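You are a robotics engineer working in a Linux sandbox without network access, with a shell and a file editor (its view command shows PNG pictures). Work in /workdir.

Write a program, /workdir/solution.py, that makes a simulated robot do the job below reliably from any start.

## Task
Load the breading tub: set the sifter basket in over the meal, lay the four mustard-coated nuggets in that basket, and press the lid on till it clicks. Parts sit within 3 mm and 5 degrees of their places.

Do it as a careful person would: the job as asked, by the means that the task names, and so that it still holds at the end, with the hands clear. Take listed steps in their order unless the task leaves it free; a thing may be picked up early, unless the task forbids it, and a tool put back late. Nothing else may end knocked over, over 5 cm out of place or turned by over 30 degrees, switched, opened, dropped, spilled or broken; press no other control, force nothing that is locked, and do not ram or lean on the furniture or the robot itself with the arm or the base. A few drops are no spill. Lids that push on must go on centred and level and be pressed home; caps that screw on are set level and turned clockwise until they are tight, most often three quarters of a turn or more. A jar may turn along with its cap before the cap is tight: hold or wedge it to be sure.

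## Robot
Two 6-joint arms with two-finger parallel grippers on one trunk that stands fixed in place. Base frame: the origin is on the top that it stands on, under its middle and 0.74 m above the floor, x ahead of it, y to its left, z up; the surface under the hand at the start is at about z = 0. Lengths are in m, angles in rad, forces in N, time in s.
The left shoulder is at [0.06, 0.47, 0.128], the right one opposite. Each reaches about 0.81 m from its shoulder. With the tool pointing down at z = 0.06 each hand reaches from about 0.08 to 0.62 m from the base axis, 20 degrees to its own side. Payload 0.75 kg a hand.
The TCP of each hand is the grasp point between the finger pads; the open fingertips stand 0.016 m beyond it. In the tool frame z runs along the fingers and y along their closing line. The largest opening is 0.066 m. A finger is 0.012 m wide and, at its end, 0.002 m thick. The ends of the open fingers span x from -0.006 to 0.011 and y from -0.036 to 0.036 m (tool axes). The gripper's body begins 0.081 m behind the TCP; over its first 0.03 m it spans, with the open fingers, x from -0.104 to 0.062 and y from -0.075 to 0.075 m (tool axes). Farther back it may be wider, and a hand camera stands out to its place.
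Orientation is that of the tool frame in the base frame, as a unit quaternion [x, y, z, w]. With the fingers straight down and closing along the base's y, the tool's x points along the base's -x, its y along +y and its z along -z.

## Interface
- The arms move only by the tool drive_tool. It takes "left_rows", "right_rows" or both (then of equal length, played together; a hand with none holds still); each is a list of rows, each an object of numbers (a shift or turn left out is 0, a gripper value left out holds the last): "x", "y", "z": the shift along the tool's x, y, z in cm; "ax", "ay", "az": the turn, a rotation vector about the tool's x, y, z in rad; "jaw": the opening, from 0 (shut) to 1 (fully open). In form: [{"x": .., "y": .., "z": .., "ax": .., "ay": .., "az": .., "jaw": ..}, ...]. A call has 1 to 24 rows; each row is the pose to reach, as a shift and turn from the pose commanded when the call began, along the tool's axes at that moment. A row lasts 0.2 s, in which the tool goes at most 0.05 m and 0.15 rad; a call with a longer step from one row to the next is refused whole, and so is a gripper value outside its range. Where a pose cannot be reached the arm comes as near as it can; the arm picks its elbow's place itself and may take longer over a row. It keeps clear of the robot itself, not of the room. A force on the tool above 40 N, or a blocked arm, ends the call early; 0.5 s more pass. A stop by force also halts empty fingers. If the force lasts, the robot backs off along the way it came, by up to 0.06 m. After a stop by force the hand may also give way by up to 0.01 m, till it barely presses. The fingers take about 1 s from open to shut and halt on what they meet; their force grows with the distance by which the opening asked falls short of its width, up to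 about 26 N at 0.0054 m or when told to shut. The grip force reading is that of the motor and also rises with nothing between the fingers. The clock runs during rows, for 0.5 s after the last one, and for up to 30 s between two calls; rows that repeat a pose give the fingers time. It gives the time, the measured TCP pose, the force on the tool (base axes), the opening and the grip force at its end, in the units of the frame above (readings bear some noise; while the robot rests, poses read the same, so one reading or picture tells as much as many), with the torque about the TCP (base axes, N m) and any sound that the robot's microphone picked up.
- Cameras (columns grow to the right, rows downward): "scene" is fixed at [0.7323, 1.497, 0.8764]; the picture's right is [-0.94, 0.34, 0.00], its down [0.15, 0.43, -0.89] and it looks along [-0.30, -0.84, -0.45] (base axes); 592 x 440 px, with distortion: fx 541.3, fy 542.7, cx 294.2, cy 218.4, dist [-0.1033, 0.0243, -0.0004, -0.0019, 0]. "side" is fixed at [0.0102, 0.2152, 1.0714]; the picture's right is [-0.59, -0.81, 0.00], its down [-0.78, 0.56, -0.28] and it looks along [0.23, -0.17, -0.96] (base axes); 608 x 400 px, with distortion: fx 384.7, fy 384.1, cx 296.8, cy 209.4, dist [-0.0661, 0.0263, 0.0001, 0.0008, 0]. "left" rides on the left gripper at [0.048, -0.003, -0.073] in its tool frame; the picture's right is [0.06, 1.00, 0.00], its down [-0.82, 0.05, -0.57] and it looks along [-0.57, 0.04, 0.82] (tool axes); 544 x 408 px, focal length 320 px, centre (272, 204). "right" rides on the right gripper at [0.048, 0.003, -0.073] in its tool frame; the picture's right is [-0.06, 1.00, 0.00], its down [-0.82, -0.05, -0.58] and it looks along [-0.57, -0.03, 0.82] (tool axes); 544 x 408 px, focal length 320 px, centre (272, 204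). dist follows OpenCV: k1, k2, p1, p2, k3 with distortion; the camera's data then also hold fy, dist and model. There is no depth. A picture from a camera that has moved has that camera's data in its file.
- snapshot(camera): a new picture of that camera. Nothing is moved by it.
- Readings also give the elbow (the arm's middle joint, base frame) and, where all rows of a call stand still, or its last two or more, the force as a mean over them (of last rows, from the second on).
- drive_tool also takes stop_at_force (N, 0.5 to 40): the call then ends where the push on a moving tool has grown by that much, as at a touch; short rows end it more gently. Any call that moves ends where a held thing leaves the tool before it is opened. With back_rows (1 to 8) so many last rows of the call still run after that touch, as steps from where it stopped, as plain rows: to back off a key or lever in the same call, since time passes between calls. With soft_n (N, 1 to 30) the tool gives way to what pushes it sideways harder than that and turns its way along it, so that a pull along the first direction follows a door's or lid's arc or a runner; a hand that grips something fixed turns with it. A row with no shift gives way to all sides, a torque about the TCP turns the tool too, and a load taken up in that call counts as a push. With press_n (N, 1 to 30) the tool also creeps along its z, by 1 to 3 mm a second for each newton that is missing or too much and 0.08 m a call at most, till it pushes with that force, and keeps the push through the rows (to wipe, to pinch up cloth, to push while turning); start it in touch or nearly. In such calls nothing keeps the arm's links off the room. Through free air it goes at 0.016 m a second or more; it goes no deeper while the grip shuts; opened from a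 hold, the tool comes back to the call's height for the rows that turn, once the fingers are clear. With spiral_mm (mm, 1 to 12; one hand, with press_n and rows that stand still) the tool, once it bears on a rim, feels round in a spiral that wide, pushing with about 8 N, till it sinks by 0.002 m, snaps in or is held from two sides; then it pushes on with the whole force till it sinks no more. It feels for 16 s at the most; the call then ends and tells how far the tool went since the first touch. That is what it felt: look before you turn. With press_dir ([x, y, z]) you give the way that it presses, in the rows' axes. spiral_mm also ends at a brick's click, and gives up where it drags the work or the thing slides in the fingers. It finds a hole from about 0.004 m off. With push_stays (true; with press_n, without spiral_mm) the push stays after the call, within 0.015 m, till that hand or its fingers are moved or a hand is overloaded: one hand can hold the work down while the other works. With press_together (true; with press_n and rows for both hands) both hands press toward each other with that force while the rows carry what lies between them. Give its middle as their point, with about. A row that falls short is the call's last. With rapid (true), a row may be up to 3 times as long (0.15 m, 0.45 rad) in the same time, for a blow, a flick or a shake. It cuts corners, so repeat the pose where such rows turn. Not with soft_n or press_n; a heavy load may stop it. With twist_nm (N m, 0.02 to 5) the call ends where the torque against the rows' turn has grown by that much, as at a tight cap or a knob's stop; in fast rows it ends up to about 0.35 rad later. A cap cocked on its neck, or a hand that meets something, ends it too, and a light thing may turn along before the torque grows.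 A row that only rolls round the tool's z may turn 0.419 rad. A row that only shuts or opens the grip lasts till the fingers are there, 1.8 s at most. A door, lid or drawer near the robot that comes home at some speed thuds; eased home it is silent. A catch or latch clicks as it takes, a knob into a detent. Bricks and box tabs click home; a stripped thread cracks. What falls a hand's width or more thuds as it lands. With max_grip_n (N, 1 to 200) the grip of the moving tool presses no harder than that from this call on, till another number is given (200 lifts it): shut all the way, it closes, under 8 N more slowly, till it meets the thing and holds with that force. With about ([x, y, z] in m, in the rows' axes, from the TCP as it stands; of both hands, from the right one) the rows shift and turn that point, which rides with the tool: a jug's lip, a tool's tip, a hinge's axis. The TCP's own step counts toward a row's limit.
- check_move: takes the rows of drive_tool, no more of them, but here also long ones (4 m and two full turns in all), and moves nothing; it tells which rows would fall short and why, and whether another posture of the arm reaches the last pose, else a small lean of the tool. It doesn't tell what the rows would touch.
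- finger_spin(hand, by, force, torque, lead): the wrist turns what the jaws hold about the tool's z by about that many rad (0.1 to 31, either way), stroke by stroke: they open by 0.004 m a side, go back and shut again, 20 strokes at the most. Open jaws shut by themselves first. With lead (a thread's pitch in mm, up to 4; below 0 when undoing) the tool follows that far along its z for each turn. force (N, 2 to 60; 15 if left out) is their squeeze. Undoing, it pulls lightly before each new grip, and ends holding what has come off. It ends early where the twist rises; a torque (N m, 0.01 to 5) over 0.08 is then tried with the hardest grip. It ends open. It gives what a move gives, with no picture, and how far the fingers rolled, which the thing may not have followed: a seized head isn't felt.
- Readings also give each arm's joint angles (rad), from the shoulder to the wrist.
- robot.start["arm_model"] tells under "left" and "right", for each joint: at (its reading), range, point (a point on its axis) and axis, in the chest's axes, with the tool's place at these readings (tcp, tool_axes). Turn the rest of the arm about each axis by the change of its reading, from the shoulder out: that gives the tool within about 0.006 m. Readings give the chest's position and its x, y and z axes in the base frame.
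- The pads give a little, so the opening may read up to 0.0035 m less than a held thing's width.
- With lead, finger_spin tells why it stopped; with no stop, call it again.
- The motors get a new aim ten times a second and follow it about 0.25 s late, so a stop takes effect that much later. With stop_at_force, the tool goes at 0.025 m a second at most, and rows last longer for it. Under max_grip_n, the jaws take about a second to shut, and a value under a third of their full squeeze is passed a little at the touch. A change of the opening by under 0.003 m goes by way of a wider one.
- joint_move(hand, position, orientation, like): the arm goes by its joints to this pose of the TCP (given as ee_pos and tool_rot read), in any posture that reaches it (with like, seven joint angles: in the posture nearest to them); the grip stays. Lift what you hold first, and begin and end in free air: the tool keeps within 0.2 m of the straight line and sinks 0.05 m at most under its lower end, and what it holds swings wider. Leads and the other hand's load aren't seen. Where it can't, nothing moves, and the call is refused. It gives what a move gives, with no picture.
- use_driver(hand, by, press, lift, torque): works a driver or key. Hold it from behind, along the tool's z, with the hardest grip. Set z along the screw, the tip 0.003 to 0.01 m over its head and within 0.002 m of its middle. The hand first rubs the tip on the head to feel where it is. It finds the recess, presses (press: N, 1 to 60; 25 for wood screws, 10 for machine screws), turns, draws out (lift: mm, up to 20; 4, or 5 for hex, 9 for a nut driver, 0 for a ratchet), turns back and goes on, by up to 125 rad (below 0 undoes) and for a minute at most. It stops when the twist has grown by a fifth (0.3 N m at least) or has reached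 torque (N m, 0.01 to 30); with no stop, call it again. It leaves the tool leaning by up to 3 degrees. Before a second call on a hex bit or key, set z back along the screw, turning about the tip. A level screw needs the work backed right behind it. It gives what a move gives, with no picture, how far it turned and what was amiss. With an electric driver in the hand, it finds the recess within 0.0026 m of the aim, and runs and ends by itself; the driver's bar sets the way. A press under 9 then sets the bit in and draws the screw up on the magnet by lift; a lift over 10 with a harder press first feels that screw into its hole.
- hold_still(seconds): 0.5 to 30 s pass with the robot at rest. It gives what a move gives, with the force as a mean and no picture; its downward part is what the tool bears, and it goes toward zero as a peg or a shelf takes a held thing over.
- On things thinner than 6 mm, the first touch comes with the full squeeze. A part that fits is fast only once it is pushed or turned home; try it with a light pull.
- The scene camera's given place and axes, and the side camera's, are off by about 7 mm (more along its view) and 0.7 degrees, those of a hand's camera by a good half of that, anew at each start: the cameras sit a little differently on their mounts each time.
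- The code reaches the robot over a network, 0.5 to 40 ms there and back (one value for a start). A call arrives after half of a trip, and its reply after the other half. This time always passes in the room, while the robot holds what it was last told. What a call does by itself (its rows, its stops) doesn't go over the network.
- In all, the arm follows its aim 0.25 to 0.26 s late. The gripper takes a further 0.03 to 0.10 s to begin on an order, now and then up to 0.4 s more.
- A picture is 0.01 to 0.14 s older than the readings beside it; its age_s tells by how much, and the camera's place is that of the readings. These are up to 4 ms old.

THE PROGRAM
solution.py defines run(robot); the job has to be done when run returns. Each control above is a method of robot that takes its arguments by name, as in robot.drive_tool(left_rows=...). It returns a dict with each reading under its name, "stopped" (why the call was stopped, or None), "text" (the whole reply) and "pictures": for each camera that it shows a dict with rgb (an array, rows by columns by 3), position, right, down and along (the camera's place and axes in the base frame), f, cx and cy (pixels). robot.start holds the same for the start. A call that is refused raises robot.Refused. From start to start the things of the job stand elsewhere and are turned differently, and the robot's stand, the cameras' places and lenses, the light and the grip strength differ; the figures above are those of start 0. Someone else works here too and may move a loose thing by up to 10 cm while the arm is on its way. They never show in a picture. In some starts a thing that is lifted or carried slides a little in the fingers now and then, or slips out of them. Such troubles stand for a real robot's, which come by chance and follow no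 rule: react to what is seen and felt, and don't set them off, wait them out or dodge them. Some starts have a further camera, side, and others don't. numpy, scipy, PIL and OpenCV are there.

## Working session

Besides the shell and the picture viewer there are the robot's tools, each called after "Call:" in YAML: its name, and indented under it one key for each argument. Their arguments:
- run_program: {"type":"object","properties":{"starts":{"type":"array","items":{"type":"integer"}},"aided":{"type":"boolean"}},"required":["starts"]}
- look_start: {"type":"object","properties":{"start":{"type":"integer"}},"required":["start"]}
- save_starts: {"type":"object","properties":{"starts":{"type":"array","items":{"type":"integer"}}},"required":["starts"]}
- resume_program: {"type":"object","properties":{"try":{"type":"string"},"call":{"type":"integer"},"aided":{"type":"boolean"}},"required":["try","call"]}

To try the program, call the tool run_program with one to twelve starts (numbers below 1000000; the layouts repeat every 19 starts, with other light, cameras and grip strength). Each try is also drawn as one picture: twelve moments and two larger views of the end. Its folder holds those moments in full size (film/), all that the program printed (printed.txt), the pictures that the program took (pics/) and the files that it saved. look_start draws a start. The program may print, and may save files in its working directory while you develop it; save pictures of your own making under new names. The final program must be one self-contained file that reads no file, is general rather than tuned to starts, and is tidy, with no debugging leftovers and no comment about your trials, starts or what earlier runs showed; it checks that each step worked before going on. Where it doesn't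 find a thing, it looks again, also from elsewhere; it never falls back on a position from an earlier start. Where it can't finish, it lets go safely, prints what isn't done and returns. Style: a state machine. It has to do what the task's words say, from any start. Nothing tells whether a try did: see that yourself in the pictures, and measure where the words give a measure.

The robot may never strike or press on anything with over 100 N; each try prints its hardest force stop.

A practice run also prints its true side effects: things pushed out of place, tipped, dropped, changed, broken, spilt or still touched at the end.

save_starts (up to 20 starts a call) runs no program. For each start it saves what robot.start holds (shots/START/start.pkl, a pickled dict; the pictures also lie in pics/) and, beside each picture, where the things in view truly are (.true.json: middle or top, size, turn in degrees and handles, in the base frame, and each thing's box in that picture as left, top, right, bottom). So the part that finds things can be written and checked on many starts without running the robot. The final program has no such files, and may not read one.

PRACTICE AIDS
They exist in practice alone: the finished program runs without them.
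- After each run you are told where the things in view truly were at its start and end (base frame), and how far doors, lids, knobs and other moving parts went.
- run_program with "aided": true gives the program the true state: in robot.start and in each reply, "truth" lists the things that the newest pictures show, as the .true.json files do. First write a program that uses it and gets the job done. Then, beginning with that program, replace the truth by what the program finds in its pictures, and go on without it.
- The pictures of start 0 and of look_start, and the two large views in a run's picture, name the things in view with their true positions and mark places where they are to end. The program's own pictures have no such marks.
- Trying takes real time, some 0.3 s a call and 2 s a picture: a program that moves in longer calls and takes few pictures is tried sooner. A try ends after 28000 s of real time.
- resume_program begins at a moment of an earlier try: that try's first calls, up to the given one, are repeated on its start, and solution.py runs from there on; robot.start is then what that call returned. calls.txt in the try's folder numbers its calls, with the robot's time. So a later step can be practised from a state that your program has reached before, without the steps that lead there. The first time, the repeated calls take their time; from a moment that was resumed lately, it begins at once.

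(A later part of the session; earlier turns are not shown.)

```bash
cd /workdir && cat dev/hook.py dev/ed.py dev/g1.py show.py mk.sh; cut -c1-220 runs/021_start79/trace.txt | sed -n 1,200p | grep -v "^ *$" | head -150
```

```text
# ================= development hook
import pickle, sys, time as _time
np.set_printoptions(precision=1,suppress=True,linewidth=200)
LOG=[]; TRUTH={}; NUG=[]; NAMES={'tub':'breading tub','basket':'sifter basket','lid':'breading tub lid'}; TAG=['']; JOB=[]; VERB=1
def mm(v): return np.round(np.asarray(v)*1000,1)
TRACE=open('trace.txt','w',buffering=1); _print=print
def note(*a): _print(*a,file=TRACE)
def print(*a): note('!!',*a); _print('[%d t=%.0f]'%(len(LOG)-1,JOB[0].rig.reply['time']),*a)
def say(*a): note('   [%d]'%(len(LOG)-1),*a)
def note_truth(r):
    NUG[:]=[t for t in r.get('truth') or [] if 'nugget' in t['name']]
    for t in r.get('truth') or []:
        if 'nugget' not in t['name']: TRUTH[t['name']]=t
def true_foot(name):
    t=TRUTH.get(NAMES[name]); return at_height(t['centre'],t['foot_top_z'][0]) if t else np.full(3,np.nan)
def trel(name): return ('true',mm(true_foot(name)-true_foot('tub')),TRUTH.get(NAMES[name],{}).get('tilt')) if TRUTH else ()
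def install(job):
    rig=job.rig; robot=rig.robot; note_truth(robot.start); snap=robot.snapshot; JOB[:]=[job]
    def snapshot(camera):
        r=snap(camera=camera); note_truth(r)
        arm=getattr(rig,camera,None); f=sys._getframe(2); names=[]
        while f and len(names)<3: names.append(f.f_code.co_name); f=f.f_back
        LOG.append(dict(cam=camera,shot=r['pictures'][camera],truth=r.get('truth'),tag=TAG[0]+' '+names[0],last={k:v for k,v in rig.reply.items() if k not in('pictures','arm_model')},mount=arm and arm.mount,load=job.load and (job.load.arm.name,job.load.middle.copy(),job.load.axes.copy()),tub=job.tub,parts={k.name:v for k,v in job.parts.items()}))
        return r
    robot.snapshot=snapshot
def wrap_(owner,name,after):
    g=globals() if owner is None else None
    f=g[name] if g else getattr(owner,name)
    def w(*a,**k):
        r=f(*a,**k); after(r,*a,**k); return r
    if g: g[name]=w
    else: setattr(owner,name,w)
wrap_(Job,'__init__',lambda r,job,robot: install(job))
def _state(name):
    f=getattr(Job,name)
    def w(job):
        TAG[0]=name; note(name.upper(),'t=%.0f'%job.rig.reply['time'],'cpu %.0f'%_time.process_time()); return f(job)
    setattr(Job,name,w)
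for _s in State:
    if _s is not State.END: _state(_s.name.lower())
def _tub(r,job,*a,**k):
    if not r: return say('no tub')
    say('tub',mm(job.tub.foot),'%.2f'%job.tub.score,[s.name for s in job.inside],*((mm(job.shift),'tilt %.1f'%np.degrees(job.parts[BASKET].tilt),*trel('basket'),'laid',['%.0f@%.0f s%.2f'%(norm(n.foot[:2])*1e3,np.degrees(bearing(n.foot)),n.score) for n in job.laid]) if BASKET in job.inside and BASKET in job.parts else ()))
wrap_(Job,'read_tub',_tub)
wrap_(Job,'watch_tub',lambda r,job,*a: say('watched',mm(job.tub.foot),'tilt %.1f'%np.degrees(job.tub.tilt),job.watched.count))
def _round(r,pic,shape,near,half=0):
    job=JOB[0]; c=sys._getframe(2).f_code.co_name
    if c=='servo' and r: say(shape.name,'seen',mm((r.foot-job.tub.foot)@job.tub.frame),'tilt %.1f s%.2f'%(np.degrees(angle_between(r.axis,job.tub.axis)),r.score),*trel(shape.name))
    elif c!='read_tub': say(c,shape.name,*((mm(r.foot),'tilt %.1f s%.2f n%d'%(np.degrees(r.tilt),r.score,r.count)) if r else ('none',)))
wrap_(None,'find_round',_round)
wrap_(None,'find_nuggets',lambda r,*a,**k: sys._getframe(2).f_code.co_name!='nuggets_in' and say(sys._getframe(2).f_code.co_name,['%s %.0f s%.2f'%(mm(n.foot[:2]),np.degrees(n.heading),n.score) for n in r]))
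wrap_(None,'follow_round',lambda r,*a: say('follow',*((mm(r.foot),'tilt %.1f s%.2f n%d'%(np.degrees(r.tilt),r.score,r.count)) if r else ('none',))))
wrap_(None,'roomier_shifts',lambda r,*a: say('slide',mm(r[0])))
wrap_(None,'refit_dish',lambda r,*a,**k: say('refit','%s %.0f s%.2f'%(mm(r.foot[:2]),np.degrees(r.heading),r.score)))
wrap_(None,'find_dish',lambda r,*a,**k: say('dish',r and ('%s %.0f s%.2f'%(mm(r.foot[:2]),np.degrees(r.heading),r.score))))
def _way(w):
    if w is None: return 'none'
    h,l=heading_and_lean(w.frame); return '%s head %.0f lean %s open %.0f clear %.1f cost %.1f'%(mm(w.position),np.degrees(h),np.degrees(l),w.opening*1e3,w.clearance*1e3,w.cost)
wrap_(Job,'choose_grasp',lambda r,*a: say('grasp',r[0].name,_way(r[1])))
wrap_(Job,'choose_place',lambda r,*a: say('place',_way(r)))
wrap_(Arm,'lower',lambda r,arm,p,f: say('lower',arm.name,'short',mm(r),'miss',mm(arm.position-p),arm.reading('wrist_force')))
wrap_(Arm,'grip',lambda r,arm,o,**k: o==0 and say('grip',arm.name,mm(arm.width),arm.reading('gripper_force')))
def _call(r,rig,control,**k):
    if r.get('heard') or r.get('stopped'): say('heard',r.get('heard'),'stopped',r.get('stopped'))
    if TAG[0]=='press_lid' and JOB[0].load: a=JOB[0].load.arm; say('press',mm(a.position),a.reading('wrist_force'))
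wrap_(Rig,'call',_call)
_run=run
def run(robot):
    try: _run(robot)
    finally: _print('pictures',len(LOG),'cpu %.0f'%_time.process_time()); pickle.dump([{k:(dict(v.__dict__) if isinstance(v,Pose) else {a:dict(b.__dict__) for a,b in v.items()} if k=='parts' else v) for k,v in e.items()} for e in LOG],open('log.pkl','wb'))
def sub(path, old, new):
    s=open(path).read(); assert s.count(old)==1, (path, old, s.count(old)); open(path,'w').write(s.replace(old,new))
def block(path, a, b, new):
    s=open(path).read(); assert s.count(a)==1,(a,s.count(a)); i=s.index(a); j=s.index(b,i) if b else len(s); open(path,'w').write(s[:i]+new+s[j:])
J='src/50_job.py'; A='src/20_arm.py'; F='src/35_food.py'; P='src/40_plan.py'; V='src/30_vision.py'; H='dev/hook.py'
import sys; __name__='x'
exec(open('/workdir/dev/n0.py').read())
import solution as S, pickle, time
class Fake:
    def __init__(s,n): s.start=pickle.load(open(f'/workdir/shots/{n}/start.pkl','rb'))
def allows(arm,poses):
    p,f=poses[-1]; P=p+S.hand_points(0.066)[20:]@f.T
    CALLS[0]+=1
    return min(S.off_cylinder(P,arm.shoulder,0.115,0.085).min(),S.off_cylinder(P,arm.shoulder,0.078,0.115).min())>0
S.Arm.allows=allows; CALLS=[0]
for s in map(int,sys.argv[1:]):
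    T=truth(s); g=lambda n:[t for t in T if n in t['name']]
    job=S.Job(Fake(s)); job.tub=S.Pose(S.at_height([t for t in T if t['name']=='breading tub'][0]['centre'],0)); d=g('dish')[0]
    job.dish=S.Spot(S.at_height(d['centre'],0),np.radians(d['yaw']),1)
    N=[S.Spot(S.at_height(n['centre'],0.005 if n['centre'][2]>.013 else 0),np.radians(n['yaw']+90),1) for n in g('nugget')]
    for n in N:
        others=[m for m in N if m is not n]; job.missed=[]; line=''
        for k in range(4):
            CALLS[0]=0; t=time.time()
            try: arm,way=job.choose_grasp(n,others)
            except S.Setback: line+=' NONE'; break
            ee=abs(way.frame[:,1]@S.level(n.heading))>.7; h,l=S.heading_and_lean(way.frame)
            line+=' | %s %s %s o%.0f cl%.1f c%.1f lean%.0f n%d'%(np.round(n.foot[:2]*1e3),arm.name[0],'END' if ee else 'x',way.opening*1e3,way.clearance*1e3,way.cost,np.degrees(S.norm(l)),CALLS[0])
            if not ee: break
            job.missed.append(way)
            hand=way.position+S.hand_points(.066)@way.frame.T
            for sh in S.roomier_shifts(n,hand,job.room(arm,n.foot,others)):
                goal=way.position+sh
                if abs(goal[1])<.57 and arm.reaches(goal,way.frame) and arm.allows([(goal,way.frame)]): break
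            n=S.Spot(n.foot+sh,n.heading,1); line+=' slide %s'%np.round(sh[:2]*1e3)
        if 'END' in line or 'NONE' in line or way.cost>3: print(s,line,flush=True)
import sys
exec(open('/workdir/dev/lib.py').read())
L=pickle.load(open(glob.glob(f'/workdir/runs/{sys.argv[1]}*/log.pkl')[0],'rb'))
idx=[int(i) for i in sys.argv[2:]] or range(len(L))
ims=[label(L[i]['shot']['rgb'][:,:,::-1],f"{i} {L[i]['cam']} {L[i]['tag']}") for i in idx]
cols=3 if len(ims)<=9 else 4 if len(ims)<=16 else 6
if cols>3: ims=[cv2.resize(i,None,fx=3/cols,fy=3/cols,interpolation=cv2.INTER_AREA) for i in ims]
sheet(ims,min(cols,len(ims)))
#!/bin/bash
cd /workdir; cat src/*.py "$@" > solution.py; python -m py_compile solution.py
GET_READY t=0 cpu 2
ASSESS t=5 cpu 2
   [2] tub [ 393.1 -103.4    5. ] 0.00 []
   [3] tub [ 393.7 -107.6   -0.3] 0.00 []
TAKE_BASKET t=13 cpu 4
   [4] locate basket [377.3 131.2  10.6] tilt 2.1 s0.97 n615
   [5] take_round basket [366.1 115.3  11.5] tilt 1.7 s0.84 n334
   [6] take_round basket [363.2 115.1   9.7] tilt 1.7 s0.77 n318
   [6] lower left short 0.0 miss [-1.2 -1.2 -0.1] [-3.8  5.   1.5]
   [6] grip left 22.6 33.0
SET_BASKET t=35 cpu 6
   [7] watch_tub tub [ 394.8 -109.7   10.9] tilt 2.3 s0.63 n158
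   [7] watched [ 394.8 -109.7   10.9] tilt 2.3 23
!! SET_BASKET: injected setback
RECOVER t=51 cpu 8
SET_BASKET t=55 cpu 8
   [8] watch_tub tub [ 397.2 -117.8    2.4] tilt 2.4 s0.60 n150
   [9] tub [ 393.9 -108.    -0. ] 0.00 []
!! SET_BASKET: the watching hand doesn't see the tub where it was
RECOVER t=66 cpu 11
SET_BASKET t=71 cpu 11
   [10] watch_tub tub [ 389.1 -100.4   11.6] tilt 2.2 s0.68 n158
   [10] watched [ 389.1 -100.4   11.6] tilt 2.2 24
!! SET_BASKET: injected setback
RECOVER t=81 cpu 13
PUT_BACK t=85 cpu 13
   [11] nuggets_outside []
   [11] lower left short 16.2 miss [ 3.  -3.5 16.2] [-1.1  1.4 10.1]
ASSESS t=116 cpu 14
   [12] tub [ 393.3 -107.2    0.2] 0.00 []
TAKE_BASKET t=123 cpu 14
   [13] locate basket [355.8  82.4   7.4] tilt 2.0 s0.97 n670
   [14] take_round basket [347.2  73.5  11.3] tilt 1.8 s0.84 n356
   [15] take_round basket [345.1  72.8   9.7] tilt 1.9 s0.78 n311
   [15] lower left short 0.0 miss [-1.   0.4  0.4] [-2.7  5.   1.5]
   [15] grip left 22.8 33.4
SET_BASKET t=145 cpu 16
   [16] watch_tub tub [ 394.  -109.7    9.9] tilt 2.2 s0.62 n157
   [16] watched [ 394.  -109.7    9.9] tilt 2.2 25
!! SET_BASKET: injected setback
RECOVER t=162 cpu 18
SET_BASKET t=166 cpu 18
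   [17] watch_tub tub [ 397.2 -118.     2.9] tilt 2.3 s0.62 n155
   [17] watched [ 397.2 -118.     2.9] tilt 2.3 24
   [18] basket seen [ 12.1   2.7 116.9] tilt 2.0 s0.79 true [ 13.   3. 115.] 2
   [19] basket seen [  2.9   2.7 105.7] tilt 0.4 s0.84 true [  3.   2. 107.] 0
   [20] basket seen [  1.8  -0.3 106.6] tilt 0.5 s0.83 true [  2.  -1. 108.] 0
   [21] basket seen [ 0.2 -0.6 97.1] tilt 0.1 s0.87 true [ 0. -1. 98.] 0
   [22] basket seen [-0.2 -0.7 86.4] tilt 0.3 s0.86 true [ 0. -1. 87.] 0
   [23] basket seen [-0.4  0.5 71.5] tilt 0.1 s0.85 true [-1.  0. 73.] 0
   [24] basket seen [-0.3 -0.9 51.5] tilt 0.3 s0.88 true [ 0. -2. 53.] 0
   [25] basket seen [ 0.2 -0.5 44.6] tilt 0.1 s0.84 true [ 0. -1. 46.] 0
   [26] basket seen [ 0.9 -0.9 39. ] tilt 0.6 s0.85 true [ 0. -2. 40.] 0
   [27] basket seen [-0.1 -2.  41.8] tilt 0.2 s0.83 true [ 0. -3. 43.] 0
   [28] basket seen [-0.6 -1.1 38.8] tilt 0.8 s0.82 true [-1. -2. 40.] 1
ASSESS t=204 cpu 26
   [29] tub [ 393.6 -108.1    0.2] 0.70 ['basket'] [-0.7 -1.7 -0.6] tilt 2.5 true [-1. -2. 38.] 0 laid []
TAKE_NUGGET t=212 cpu 28
   [30] nuggets_outside ['[ 301. -278.] 150 s1.33', '[ 304. -356.] 90 s1.21', '[ 490. -278.] -105 s0.96']
   [30] dish [ 368. -352.] 0 s0.60
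   [31] nuggets_outside ['[ 394. -488.] 105 s1.61', '[ 301.  -282.5] 150 s1.39', '[ 305.5 -359. ] 90 s1.36', '[ 485.5 -282.5] -105 s1.33']
   [31] dish [ 366.5 -356.5] 0 s0.46
   [32] nuggets_outside ['[ 388. -491.] 95 s1.83']
   [32] refit [ 359. -358.] 0 s0.44
   [32] grasp right [ 388.5 -496.7   20.5] head -85 lean [-0.  0.] open 66 clear 13.8 cost 0.4
   [33] close_in ['[ 388. -493.] 95 s1.14']
   [34] close_in ['[ 386. -491.] 95 s1.15']
   [34] lower right short 0.0 miss [ 1.7 -0.1  1.4] [1.6 1.  2.1]
   [34] grip right 34.2 10.1
LAY_NUGGET t=246 cpu 35
   [35] look_past_nugget ['[0. 0.] -3 s0.98']
   [35] place [-40.5   3.1  28. ] head 45 lean [-0.  0.] open 45 clear 5.5 cost 1.4
   [36] look_past_nugget ['[0. 0.] -3 s0.98']
   [36] lay_nugget basket [ 389.3 -108.7   39.3] tilt 2.0 s0.78 n221
   [36] place [-40.5   3.1  28. ] head 45 lean [-0.  0.] open 45 clear 5.7 cost 1.2
   [37] look_past_nugget ['[1. 0.] -3 s0.96']
   [37] follow [ 387.6 -108.7   39.5] tilt 2.0 s0.73 n227
   [37] place [-40.5   3.1  28. ] head 45 lean [-0.  0.] open 45 clear 5.7 cost 1.2
   [37] lower right short 2.7 miss [3.4 0.2 2.7] [2.1 1.2 8.4]
ASSESS t=275 cpu 38
   [38] tub [ 387.5 -106.8   -0.3] 0.81 ['basket'] [-0.8 -1.8 -0.6] tilt 2.3 true [-1. -2. 38.] 0 laid ['48@-178 s0.93']
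TAKE_NUGGET t=277 cpu 39
   [39] nuggets_outside ['[ 301. -284.] 150 s1.45', '[ 304.  -360.5] 90 s1.42', '[ 485.5 -284. ] -105 s1.32']
   [39] dish [ 366.5 -355. ] 0 s0.53
   [40] nuggets_outside ['[ 301. -356.] 90 s1.43', '[ 296. -278.] 150 s1.40']
   [40] refit [ 363.5 -350.5] 1 s0.64
   [40] grasp right [ 309.1 -289.1   28.3] head -41 lean [-10.   18.1] open 48 clear 4.2 cost 7.0
   [41] close_in ['[ 295. -285.] 150 s1.44']
   [42] close_in ['[ 292. -284.] 150 s1.30']
   [42] lower right short 0.0 miss [-0.6 -0.2 -0.8] [2.4 0.6 2.5]
   [42] grip right 35.0 9.7
LAY_NUGGET t=304 cpu 44
   [43] look_past_nugget ['[-2.  0.] 7 s0.93']
   [43] place [ 6.7 48.7 36.5] head 46 lean [-9.4  1.1] open 46 clear 7.2 cost 1.6
HAND_OVER t=307 cpu 45
   [44] nuggets_outside []
   [44] lower right short 0.0 miss [ 0.  -0.7  0.5] [0.8 0.1 2.5]
ASSESS t=342 cpu 47
   [45] tub [ 389.  -106.2   -0.2] 0.78 ['basket'] [-0.8 -1.7 -0.6] tilt 2.6 true [-1. -2. 38.] 0 laid ['48@-178 s0.94']
TAKE_NUGGET t=345 cpu 48
   [46] nuggets_outside ['[143.  -21.8] -95 s1.36']
   [46] refit [ 363.5 -350.5] 1 s-0.00
   [46] grasp right [143.5 -16.1  20.5] head 85 lean [-0.  0.] open 66 clear 16.1 cost 0.0
   [47] close_in ['[143.  -18.8] -95 s1.19']
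   [48] close_in ['[141.  -20.8] -92 s1.20']
   [48] lower right short 0.0 miss [0.2 0.5 0.2] [0.3 1.2 2.1]
   [48] grip right 33.6 9.6
LAY_NUGGET t=367 cpu 52
   [49] look_past_nugget ['[-1. -1.] -3 s0.89']
   [49] place [-0.1 45.3 25.4] head 60 lean [-0.  0.] open 45 clear 5.5 cost 1.5
   [50] look_past_nugget ['[ 0. -1.] -3 s0.80']
   [50] lay_nugget basket [ 383.5 -109.    37.4] tilt 1.8 s0.69 n153
   [50] place [-0.7 44.6 28.2] head 60 lean [4.6 5.1] open 45 clear 5.6 cost 1.7
   [51] look_past_nugget ['[ 0. -1.] -3 s0.87']
   [51] follow [ 383.  -108.    37.1] tilt 1.9 s0.51 n93
   [51] place [-0.7 44.6 28.2] head 60 lean [4.6 5.1] open 45 clear 5.6 cost 1.7
   [51] lower right short 0.0 miss [ 0.6 -0.5 -0.5] [1.1 2.  1.9]
ASSESS t=393 cpu 57
   [52] tub [ 387.4 -107.2   -0.1] 0.78 ['basket'] [-0.8 -1.7 -0.7] tilt 2.4 true [-1. -2. 38.] 0 laid ['43@89 s1.11', '50@-174 s0.99']
TAKE_NUGGET t=395 cpu 58
   [53] nuggets_outside ['[ 304. -359.] 90 s1.41', '[ 485.5 -284. ] -105 s1.35']
   [53] dish [ 366.5 -355. ] 0 s0.49
   [54] nuggets_outside ['[ 301. -359.] 85 s1.47']
   [54] refit [ 363.5 -353.5] 0 s0.72
   [54] grasp right [ 302.7 -357.2   28.3] head 85 lean [-7.7 -9.1] open 42 clear 7.9 cost 3.4
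   [55] close_in ['[ 300. -357.] 85 s1.28']
   [56] close_in []
!! TAKE_NUGGET: the nugget isn't where it was
RECOVER t=411 cpu 63
ASSESS t=420 cpu 63
   [57] tub [ 387.9 -106.9   -0.3] 0.78 ['basket'] [-0.8 -1.7 -0.6] tilt 2.4 true [-1. -2. 38.] 0 laid ['43@89 s1.09', '49@-175 s0.97']
TAKE_NUGGET t=422 cpu 64
   [58] nuggets_outside ['[ 485.5 -282.5] -105 s1.33', '[ 319. -410.] 90 s1.19']
   [58] dish [ 368. -355.] 0 s0.51
   [59] nuggets_outside ['[ 481.5 -281.5] -100 s1.82']
   [59] refit [ 360.5 -355. ] 1 s0.38
   [59] grasp right [ 481.7 -279.7   25.6] head 170 lean [-10.8  -5.1] open 66 clear 3.5 cost 15.1
   [60] close_in ['[ 482.5 -282.5] -95 s1.08']
   [61] close_in ['[ 479.5 -282.5] -95 s1.02']
   [61] lower right short 0.0 miss [-2.   0.5  0.7] [2.1 1.4 2.3]
   [61] grip right 54.5 3.0
   [61] slide [ 0.  22.9  0. ]
   [61] heard None stopped stopped in row 5 (right hand): the held thing left the tool; the commanded pose is now the measured one
!! TAKE_NUGGET: the right hand was stopped in row 5 (right hand): the held thing left the tool; the commanded pose is now the measured one
RECOVER t=455 cpu 69
ASSESS t=465 cpu 69
   [62] tub [ 388.1 -106.9   -0.1] 0.80 ['basket'] [-1.  -1.9 -0.7] tilt 2.8 true [-1. -2. 38.] 0 laid ['44@89 s1.10', '48@-178 s0.94']
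TAKE_NUGGET t=471 cpu 70
   [63] nuggets_outside ['[ 482.5 -275. ] -105 s1.30', '[ 319. -410.] 90 s1.26', '[343. -98.] 60 s1.14']
   [63] dish [ 365. -355.] 2 s0.49
```

```bash
cd /workdir && cut -c1-200 runs/021_start79/trace.txt | sed -n '150,400p' | grep -v "basket seen\|lid seen\|press" | head -150; python show.py 021_start79 59 60 61 63 64 65 66 69 70
```

```text
   [63] dish [ 365. -355.] 2 s0.49
   [64] nuggets_outside ['[ 478.5 -272. ] -100 s1.69']
   [64] refit [ 359.  -353.5] 1 s0.48
   [64] grasp right [ 480.1 -265.3   24. ] head -123 lean [-5.8  3.7] open 56 clear -1.6 cost 18.4
   [65] close_in ['[ 479.5 -273. ] -100 s1.09']
   [66] close_in ['[ 476.5 -272. ] -100 s1.00']
   [66] lower right short 13.9 miss [ 0.4 -1.4 13.9] [ 1.2 -0.9 15.5]
!! TAKE_NUGGET: the fingers met something on their way round the nugget
RECOVER t=498 cpu 75
ASSESS t=508 cpu 75
   [67] tub [ 387.9 -106.7   -0.3] 0.82 ['basket'] [-0.9 -1.8 -0.6] tilt 2.9 true [-1. -2. 38.] 0 laid ['44@89 s1.10', '48@-178 s0.93']
TAKE_NUGGET t=517 cpu 76
   [68] nuggets_outside ['[ 482.5 -273.5] -105 s1.30', '[ 319. -410.] 90 s1.25']
   [68] dish [ 366.5 -355. ] 0 s0.51
   [69] nuggets_outside ['[ 479.5 -271.5] -100 s1.70']
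   [69] refit [ 360.5 -355. ] 1 s0.44
   [69] grasp right [ 481.1 -264.8   24. ] head -123 lean [-5.8  3.7] open 56 clear -0.4 cost 21.8
   [70] close_in ['[ 479.5 -273.5] -100 s1.10']
   [71] close_in ['[ 476.5 -272.5] -100 s1.00']
   [71] lower right short 13.8 miss [ 0.6 -2.1 13.8] [-1.4 -1.4 10.7]
!! TAKE_NUGGET: the fingers met something on their way round the nugget
RECOVER t=544 cpu 81
ASSESS t=554 cpu 81
   [72] tub [ 387.9 -107.5   -0.3] 0.78 ['basket'] [-0.8 -1.6 -0.6] tilt 2.3 true [-1. -2. 38.] 0 laid ['43@89 s1.11', '49@-175 s0.96']
TAKE_NUGGET t=562 cpu 82
   [73] nuggets_outside ['[ 482.5 -273.5] -105 s1.35', '[ 319. -410.] 90 s1.24']
   [73] dish [ 368. -355.] 0 s0.49
   [74] nuggets_outside ['[ 478.5 -271.5] -100 s1.70']
   [74] refit [ 360.5 -355. ] 1 s0.38
   [74] grasp right [ 478.7 -269.7   25.6] head 170 lean [-10.8  -5.1] open 66 clear 0.7 cost 26.6
   [75] close_in ['[ 480.5 -272.5] -100 s1.08']
   [76] close_in ['[ 476.5 -272.5] -97 s1.02']
   [76] lower right short 0.0 miss [-1.3  0.3 -1.1] [0.1 1.3 2.2]
   [76] grip right 54.8 2.9
   [76] slide [ 4.  22.5  0. ]
   [76] heard None stopped stopped in row 5 (right hand): the held thing left the tool; the commanded pose is now the measured one
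!! TAKE_NUGGET: the right hand was stopped in row 5 (right hand): the held thing left the tool; the commanded pose is now the measured one
RECOVER t=592 cpu 87
ASSESS t=601 cpu 87
   [77] tub [ 388.2 -107.1   -0.5] 0.80 ['basket'] [-1.  -1.8 -0.7] tilt 2.9 true [-1. -2. 38.] 0 laid ['44@89 s1.09', '48@-178 s0.86']
TAKE_NUGGET t=608 cpu 88
   [78] nuggets_outside ['[ 482.5 -267.5] -105 s1.35', '[ 319. -410.] 90 s1.25', '[343.  -99.5] 45 s1.16']
   [78] dish [ 366.5 -353.5] 0 s0.46
   [79] nuggets_outside ['[ 479.5 -264.5] -100 s1.78']
   [79] refit [ 359.  -353.5] 0 s0.44
   [79] grasp right [ 482.3 -257.6   23.1] head -100 lean [-6.8  1.2] open 42 clear -3.8 cost 22.9
   [80] close_in ['[ 480.5 -264.5] -105 s1.06']
   [81] close_in ['[ 477.5 -264.5] -105 s0.97']
   [81] lower right short 15.7 miss [ 2.1 -0.6 15.7] [ 1.5 -0.7 12.5]
!! TAKE_NUGGET: the fingers met something on their way round the nugget
RECOVER t=635 cpu 93
ASSESS t=645 cpu 93
   [82] tub [ 387.7 -106.9   -0. ] 0.82 ['basket'] [-0.7 -1.7 -0.7] tilt 2.2 true [-1. -2. 38.] 0 laid ['43@89 s1.10', '48@-178 s0.92']
TAKE_NUGGET t=653 cpu 94
   [83] nuggets_outside ['[ 484. -266.] -105 s1.34', '[ 319. -410.] 90 s1.26']
   [83] dish [ 366.5 -355. ] 0 s0.54
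   [84] nuggets_outside ['[ 480. -264.] -100 s1.85']
   [84] refit [ 360.5 -353.5] 1 s0.43
   [84] grasp right [ 481.7 -257.3   24.6] head -123 lean [-5.8  3.7] open 66 clear 2.2 cost 23.1
   [85] close_in ['[ 480. -266.] -105 s1.08']
   [86] close_in ['[ 477. -266.] -102 s1.00']
   [86] lower right short 0.0 miss [1.  0.4 0.7] [1.1 0.8 2.5]
   [86] grip right 38.4 9.2
LAY_NUGGET t=684 cpu 99
   [86] heard None stopped stopped in row 5 (right hand): the held thing left the tool; the commanded pose is now the measured one
!! LAY_NUGGET: the right hand was stopped in row 5 (right hand): the held thing left the tool; the commanded pose is now the measured one
RECOVER t=686 cpu 99
ASSESS t=696 cpu 99
   [87] tub [ 388.1 -107.1   -0.3] 0.81 ['basket'] [-0.8 -1.8 -0.7] tilt 2.5 true [-1. -2. 38.] 0 laid ['43@89 s1.10', '48@-178 s0.93']
TAKE_NUGGET t=704 cpu 100
   [88] nuggets_outside ['[ 484.  -252.5] -105 s1.48', '[ 317.5 -411.5] 90 s1.22']
   [88] dish [ 365. -355.] 0 s0.52
   [89] nuggets_outside ['[ 480.  -249.5] -100 s1.90']
   [89] refit [ 357.5 -352. ] 0 s0.38
   [89] grasp right [ 483.4 -239.6   24.2] head 80 lean [-5.1 10.8] open 42 clear 4.0 cost 12.8
   [90] close_in ['[ 481.  -251.5] -95 s0.92']
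   [91] close_in ['[ 478.  -250.5] -98 s1.05']
   [91] lower right short 15.8 miss [ 3.3 -6.  15.8] [ 0.1 -2.2 16.7]
!! TAKE_NUGGET: the fingers met something on their way round the nugget
RECOVER t=731 cpu 105
ASSESS t=741 cpu 105
   [92] tub [ 387.8 -107.1   -0.2] 0.80 ['basket'] [-0.9 -1.8 -0.7] tilt 2.6 true [-1. -2. 38.] 0 laid ['43@89 s1.10', '48@-178 s0.91']
TAKE_NUGGET t=744 cpu 106
   [93] nuggets_outside ['[ 484. -251.] -105 s1.47', '[ 319. -410.] 90 s1.24']
   [93] dish [ 366.5 -355. ] 2 s0.51
   [94] nuggets_outside ['[ 480. -249.] -100 s1.89']
   [94] refit [ 360.5 -355. ] 3 s0.28
   [94] grasp right [ 482.7 -236.2   23.5] head 103 lean [-6.7 -1.5] open 48 clear 0.1 cost 14.8
   [95] close_in ['[ 481. -250.] -100 s1.00']
   [96] close_in ['[ 478. -250.] -97 s1.05']
   [96] lower right short 15.3 miss [ 2.5  1.7 15.3] [ 3.8  1.9 13.9]
!! TAKE_NUGGET: the fingers met something on their way round the nugget
RECOVER t=766 cpu 111
ASSESS t=776 cpu 111
   [97] tub [ 387.9 -106.9   -0.1] 0.80 ['basket'] [-0.9 -1.8 -0.7] tilt 2.5 true [-1. -2. 38.] 0 laid ['43@89 s1.10', '48@-178 s0.93']
TAKE_NUGGET t=780 cpu 112
   [98] nuggets_outside ['[ 484. -254.] -105 s1.34', '[ 316. -413.] 90 s1.20', '[344.5 -99.5] 45 s1.16']
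   [98] dish [ 362.  -356.5] 2 s0.49
   [99] nuggets_outside ['[ 480. -249.] -100 s1.75']
   [99] refit [ 356.  -353.5] 1 s0.45
   [99] grasp right [ 481.  -245.3   21.6] head 57 lean [5.3 8.2] open 66 clear 5.6 cost 16.1
   [100] close_in ['[ 480. -250.] -100 s1.01']
   [101] close_in ['[ 476. -250.] -103 s1.09']
   [101] lower right short 0.0 miss [-0.4  0.3  0.1] [-3.7 -2.1  1.5]
   [101] grip right 32.2 10.2
LAY_NUGGET t=810 cpu 117
   [102] look_past_nugget ['[-7. -1.] 3 s0.81']
   [102] place [42.3 -0.6 30.3] head 30 lean [3.4 1.9] open 43 clear 5.2 cost 1.8
   [103] look_past_nugget ['[-1.  0.] 7 s0.71']
   [103] lay_nugget basket [ 385.1 -109.6   38.1] tilt 2.1 s0.83 n196
   [103] place [42.3 -0.6 30.3] head 30 lean [3.4 1.9] open 43 clear 5.2 cost 1.8
   [104] look_past_nugget ['[-1.  1.] 7 s0.83']
   [104] follow [ 384.  -109.7   37.7] tilt 2.1 s0.81 n159
   [104] place [42.3 -0.6 30.3] head 30 lean [3.4 1.9] open 43 clear 5.2 cost 1.8
   [104] lower right short 0.0 miss [0.2 1.1 1.5] [0.9 1.3 1.9]
ASSESS t=833 cpu 120
   [105] tub [ 387.6 -107.5   -0.1] 0.79 ['basket'] [-0.8 -1.7 -0.6] tilt 2.2 true [-1. -2. 38.] 0 laid ['49@-175 s0.97', '43@87 s0.95']
TAKE_NUGGET t=835 cpu 121
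   [106] nuggets_outside ['[ 316.  -411.5] 90 s1.22', '[344.5 -99.5] 45 s1.17']
   [106] dish [ 362.  -356.5] 2 s0.56
   [107] nuggets_outside ['[ 312.  -414.5] 95 s1.34']
   [107] refit [ 357.5 -356.5] 2 s0.69
   [107] grasp right [ 312.  -414.8   25.5] head 95 lean [-0.  0.] open 66 clear 8.7 cost 0.4
   [108] close_in ['[ 311.  -413.5] 95 s1.23']
   [109] close_in ['[ 308.  -413.5] 95 s1.20']
   [109] lower right short 0.0 miss [0.3 0.4 1.8] [1.5 0.3 3.1]
   [109] grip right 33.7 9.9
LAY_NUGGET t=864 cpu 126
   [110] look_past_nugget ['[-1. -1.] 0 s0.73']
   [110] place [44.7  1.5 28.6] head 45 lean [-0.  0.] open 45 clear 5.9 cost 1.1
   [111] look_past_nugget ['[ 3. -1.] -7 s0.69']
   [111] lay_nugget basket [ 383.7 -111.1   35.6] tilt 2.9 s0.80 n141
   [111] place [44.7  1.5 28.6] head 45 lean [-0.  0.] open 45 clear 5.7 cost 1.2
   [112] look_past_nugget ['[-1.  0.] -7 s0.75']
   [112] follow [ 382.6 -110.9   35.1] tilt 2.9 s0.65 n84
   [112] place [44.7  1.5 28.6] head 45 lean [-0.  0.] open 45 clear 5.7 cost 1.2
   [112] lower right short 22.0 miss [ 2.6  0.3 22. ] [ 2.6  0.7 10.2]
ASSESS t=888 cpu 129
   [113] tub [ 387.7 -107.1    0.3] 0.80 ['basket'] [-0.8 -1.8 -0.7] tilt 2.4 true [-1. -2. 38.] 0 laid ['49@-175 s0.95', '43@87 s0.93', '63@-13 s0.72']
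TAKE_LEANING_NUGGET t=890 cpu 130
   [113] grasp right [ 436.4 -124.    71.7] head 17 lean [20.6 -0.9] open 42 clear 3.7 cost 11.7
   [114] close_in ['[ 444.  -121.4] 55 s0.81']
   [115] close_in ['[ 440.  -123.4] 52 s0.74']
   [115] lower right short 8.2 miss [-0.   1.5  8.2] [-4.7 -1.8  9.7]
   [115] grip right 23.4 8.7
LAY_NUGGET t=908 cpu 132
   [116] look_past_nugget []
   [116] place [42.3 -6.  34.3] head 121 lean [ 0.6 25.4] open 31 clear 8.9 cost 0.8
   [117] look_past_nugget ['[-11.   6.] -7 s0.65']
   [117] lay_nugget basket none
```

View /workdir/tmp/a.png

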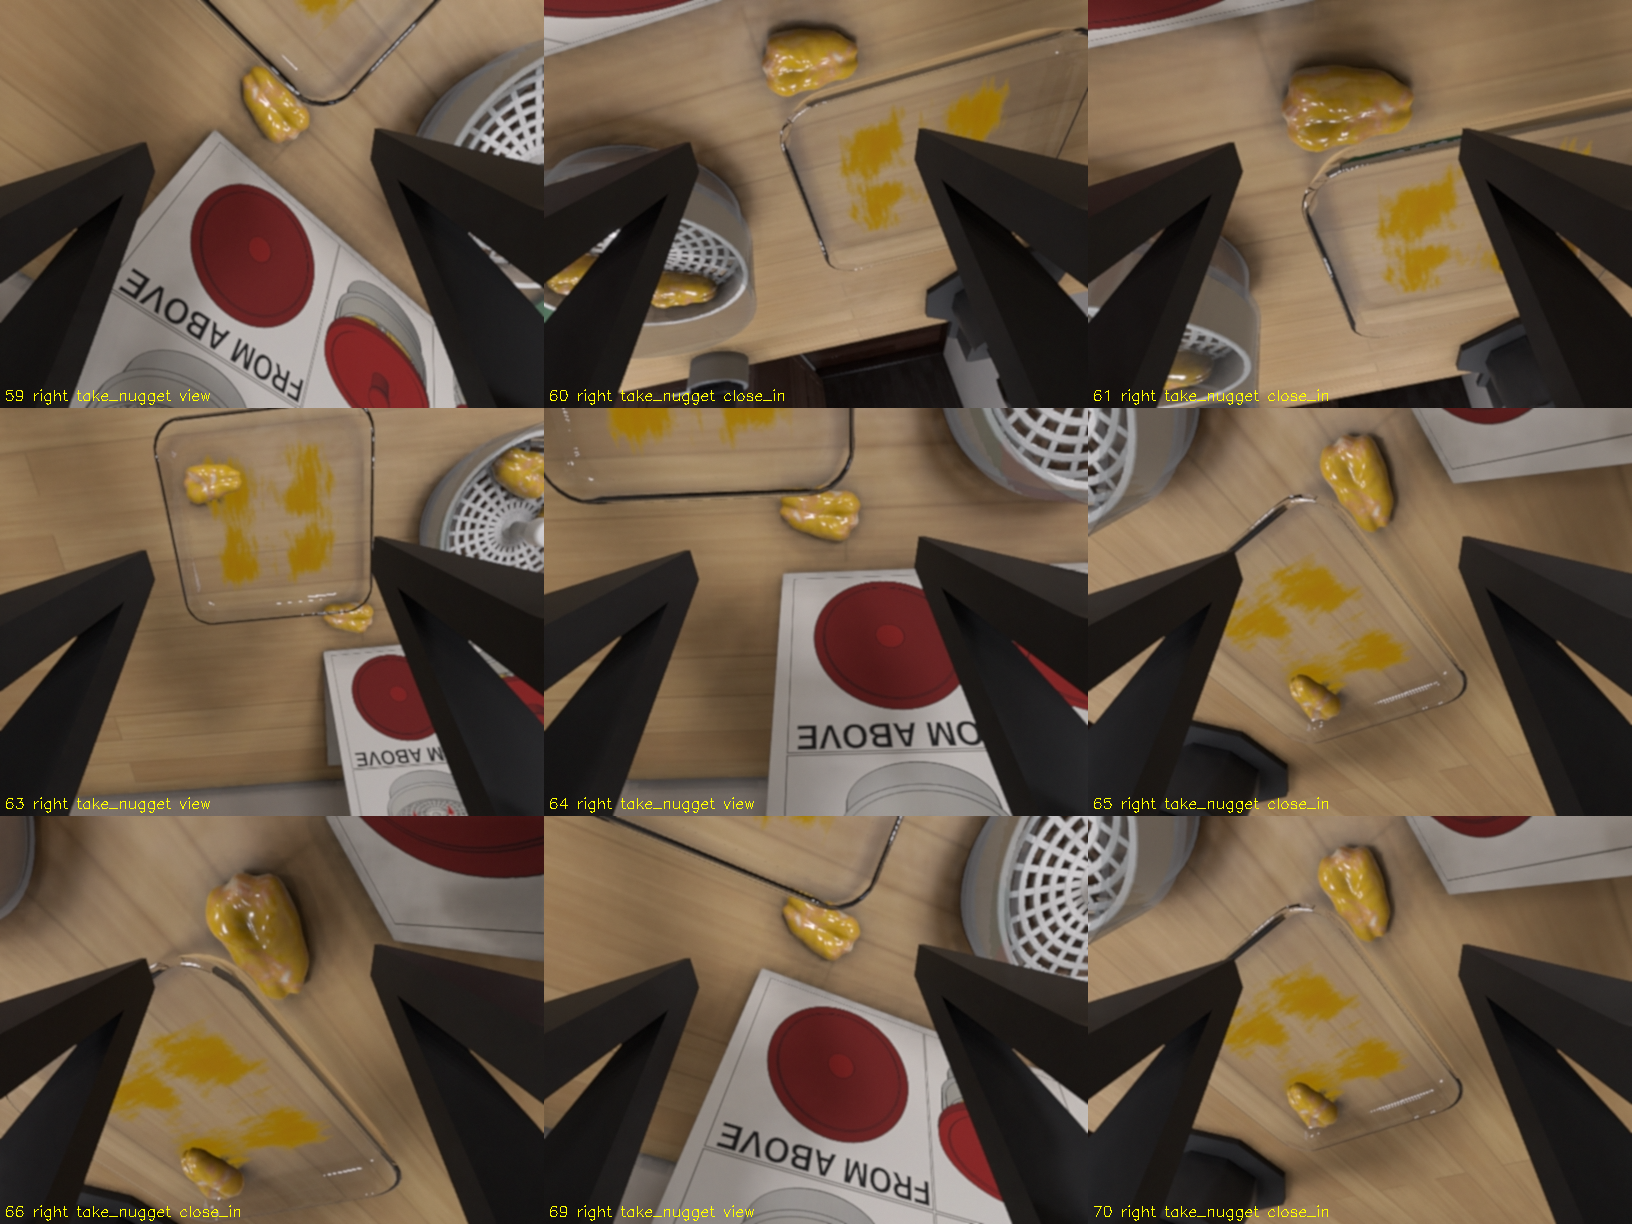

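```bash
cd /workdir && ls runs | tail -30; ls runs/021_start79; grep -n "left the tool" -r runs/*/trace.txt | grep "!!" | cut -c1-110; grep -n "slide \[" -r runs/*/trace.txt | cut -c1-100
```

```text
013_start41
013_start51
013_start53
014_start39
014_start53
015_start53
016_start40
016_start43
016_start45
016_start47
016_start50
016_start72
017_start45
017_start55
017_start56
017_start57
017_start61
017_start65
018_start58
018_start60
018_start63
018_start67
018_start68
018_start70
018_start71
018_start73
019_start58
019_start63
021_start77
021_start79
calls.txt
film
film.png
log.pkl
pics
printed.txt
solution.py
trace.txt
runs/013_start39/trace.txt:55:!! TAKE_NUGGET: the right hand was stopped (stopped in row 4 (right hand): the h
runs/013_start39/trace.txt:71:!! TAKE_NUGGET: the right hand was stopped (stopped in row 3 (right hand): the h
runs/013_start39/trace.txt:87:!! TAKE_NUGGET: the right hand was stopped (stopped in row 4 (right hand): the h
runs/013_start39/trace.txt:103:!! TAKE_NUGGET: the right hand was stopped (stopped in row 3 (right hand): the 
runs/013_start39/trace.txt:163:!! TAKE_NUGGET: the right hand was stopped (stopped in row 3 (right hand): the 
runs/013_start39/trace.txt:179:!! TAKE_NUGGET: the right hand was stopped (stopped in row 4 (right hand): the 
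runs/013_start39/trace.txt:195:!! TAKE_NUGGET: the right hand was stopped (stopped in row 4 (right hand): the 
runs/013_start53/trace.txt:95:!! TAKE_NUGGET: the right hand was stopped (stopped in row 3 (right hand): the h
runs/017_start45/trace.txt:13:!! SET_BASKET: the left hand was stopped (stopped in row 3 (left hand): the held
runs/018_start58/trace.txt:127:!! TAKE_NUGGET: the right hand was stopped in row 2 (right hand): the held thin
runs/018_start70/trace.txt:94:!! LAY_NUGGET: the right hand was stopped in row 4 (right hand): the held thing 
runs/021_start77/trace.txt:119:!! LAY_NUGGET: the left hand was stopped in row 5 (left hand): the held thing l
runs/021_start79/trace.txt:144:!! TAKE_NUGGET: the right hand was stopped in row 5 (right hand): the held thin
runs/021_start79/trace.txt:186:!! TAKE_NUGGET: the right hand was stopped in row 5 (right hand): the held thin
runs/021_start79/trace.txt:215:!! LAY_NUGGET: the right hand was stopped in row 5 (right hand): the held thing
runs/014_start39/trace.txt:62:   [34] slide [ 7.5 13.   0. ]
runs/014_start53/trace.txt:81:   [39] slide [ -0. -35.   0.]
runs/016_start40/trace.txt:133:   [61] slide [-27.8   4.9   0. ]
runs/016_start43/trace.txt:96:   [49] slide [-76.1  27.7   0. ]
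runs/016_start45/trace.txt:77:   [48] slide [  9.3 -16.    0. ]
runs/016_start45/trace.txt:268:   [119] slide [-34.3  -6.1   0. ]
runs/016_start47/trace.txt:76:   [41] slide [-32.8  11.9   0. ]
runs/016_start72/trace.txt:102:   [55] slide [ 17.4 -98.5   0. ]
runs/017_start45/trace.txt:156:   [70] slide [-34.3   6.1   0. ]
runs/017_start55/trace.txt:105:   [48] slide [ -0.  -34.9   0. ]
runs/017_start56/trace.txt:115:   [51] slide [-28.2   0.    0. ]
runs/018_start58/trace.txt:115:   [51] slide [11.5  9.6  0. ]
runs/018_start60/trace.txt:125:   [62] slide [ 6.3 17.4  0. ]
runs/018_start67/trace.txt:83:   [40] slide [28.2  0.   0. ]
runs/018_start70/trace.txt:51:   [27] slide [-76.1 -27.7   0. ]
runs/019_start58/trace.txt:74:   [36] slide [ 9.6 11.5  0. ]
runs/019_start63/trace.txt:124:   [57] slide [-32.8  56.8   0. ]
runs/021_start77/trace.txt:90:   [42] slide [11.5  9.6  0. ]
runs/021_start79/trace.txt:142:   [61] slide [ 0.  22.9  0. ]
runs/021_start79/trace.txt:184:   [76] slide [ 4.  22.5  0. ]
```

```bash
cd /workdir && awk '$0 ~ /45[0-9]\.|44[0-9]\./' runs/021_start79/calls.txt | cut -c1-300 | head -30; head -5 runs/021_start79/calls.txt | cut -c1-300
```

```text
293 441.9 s drive_tool
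294 442.0 s snapshot
295 443.4 s drive_tool
296 444.6 s drive_tool
297 445.7 s drive_tool
298 446.8 s drive_tool
299 448.2 s drive_tool
300 449.5 s drive_tool
301 450.9 s drive_tool
302 453.1 s drive_tool
303 453.4 s check_move
304 454.8 s drive_tool
305 456.3 s hold_still
306 457.0 s joint_move
307 458.2 s drive_tool
308 459.5 s drive_tool
1 0.8 s joint_move
2 0.8 s snapshot
3 2.5 s drive_tool
4 3.2 s joint_move
5 3.2 s snapshot
```

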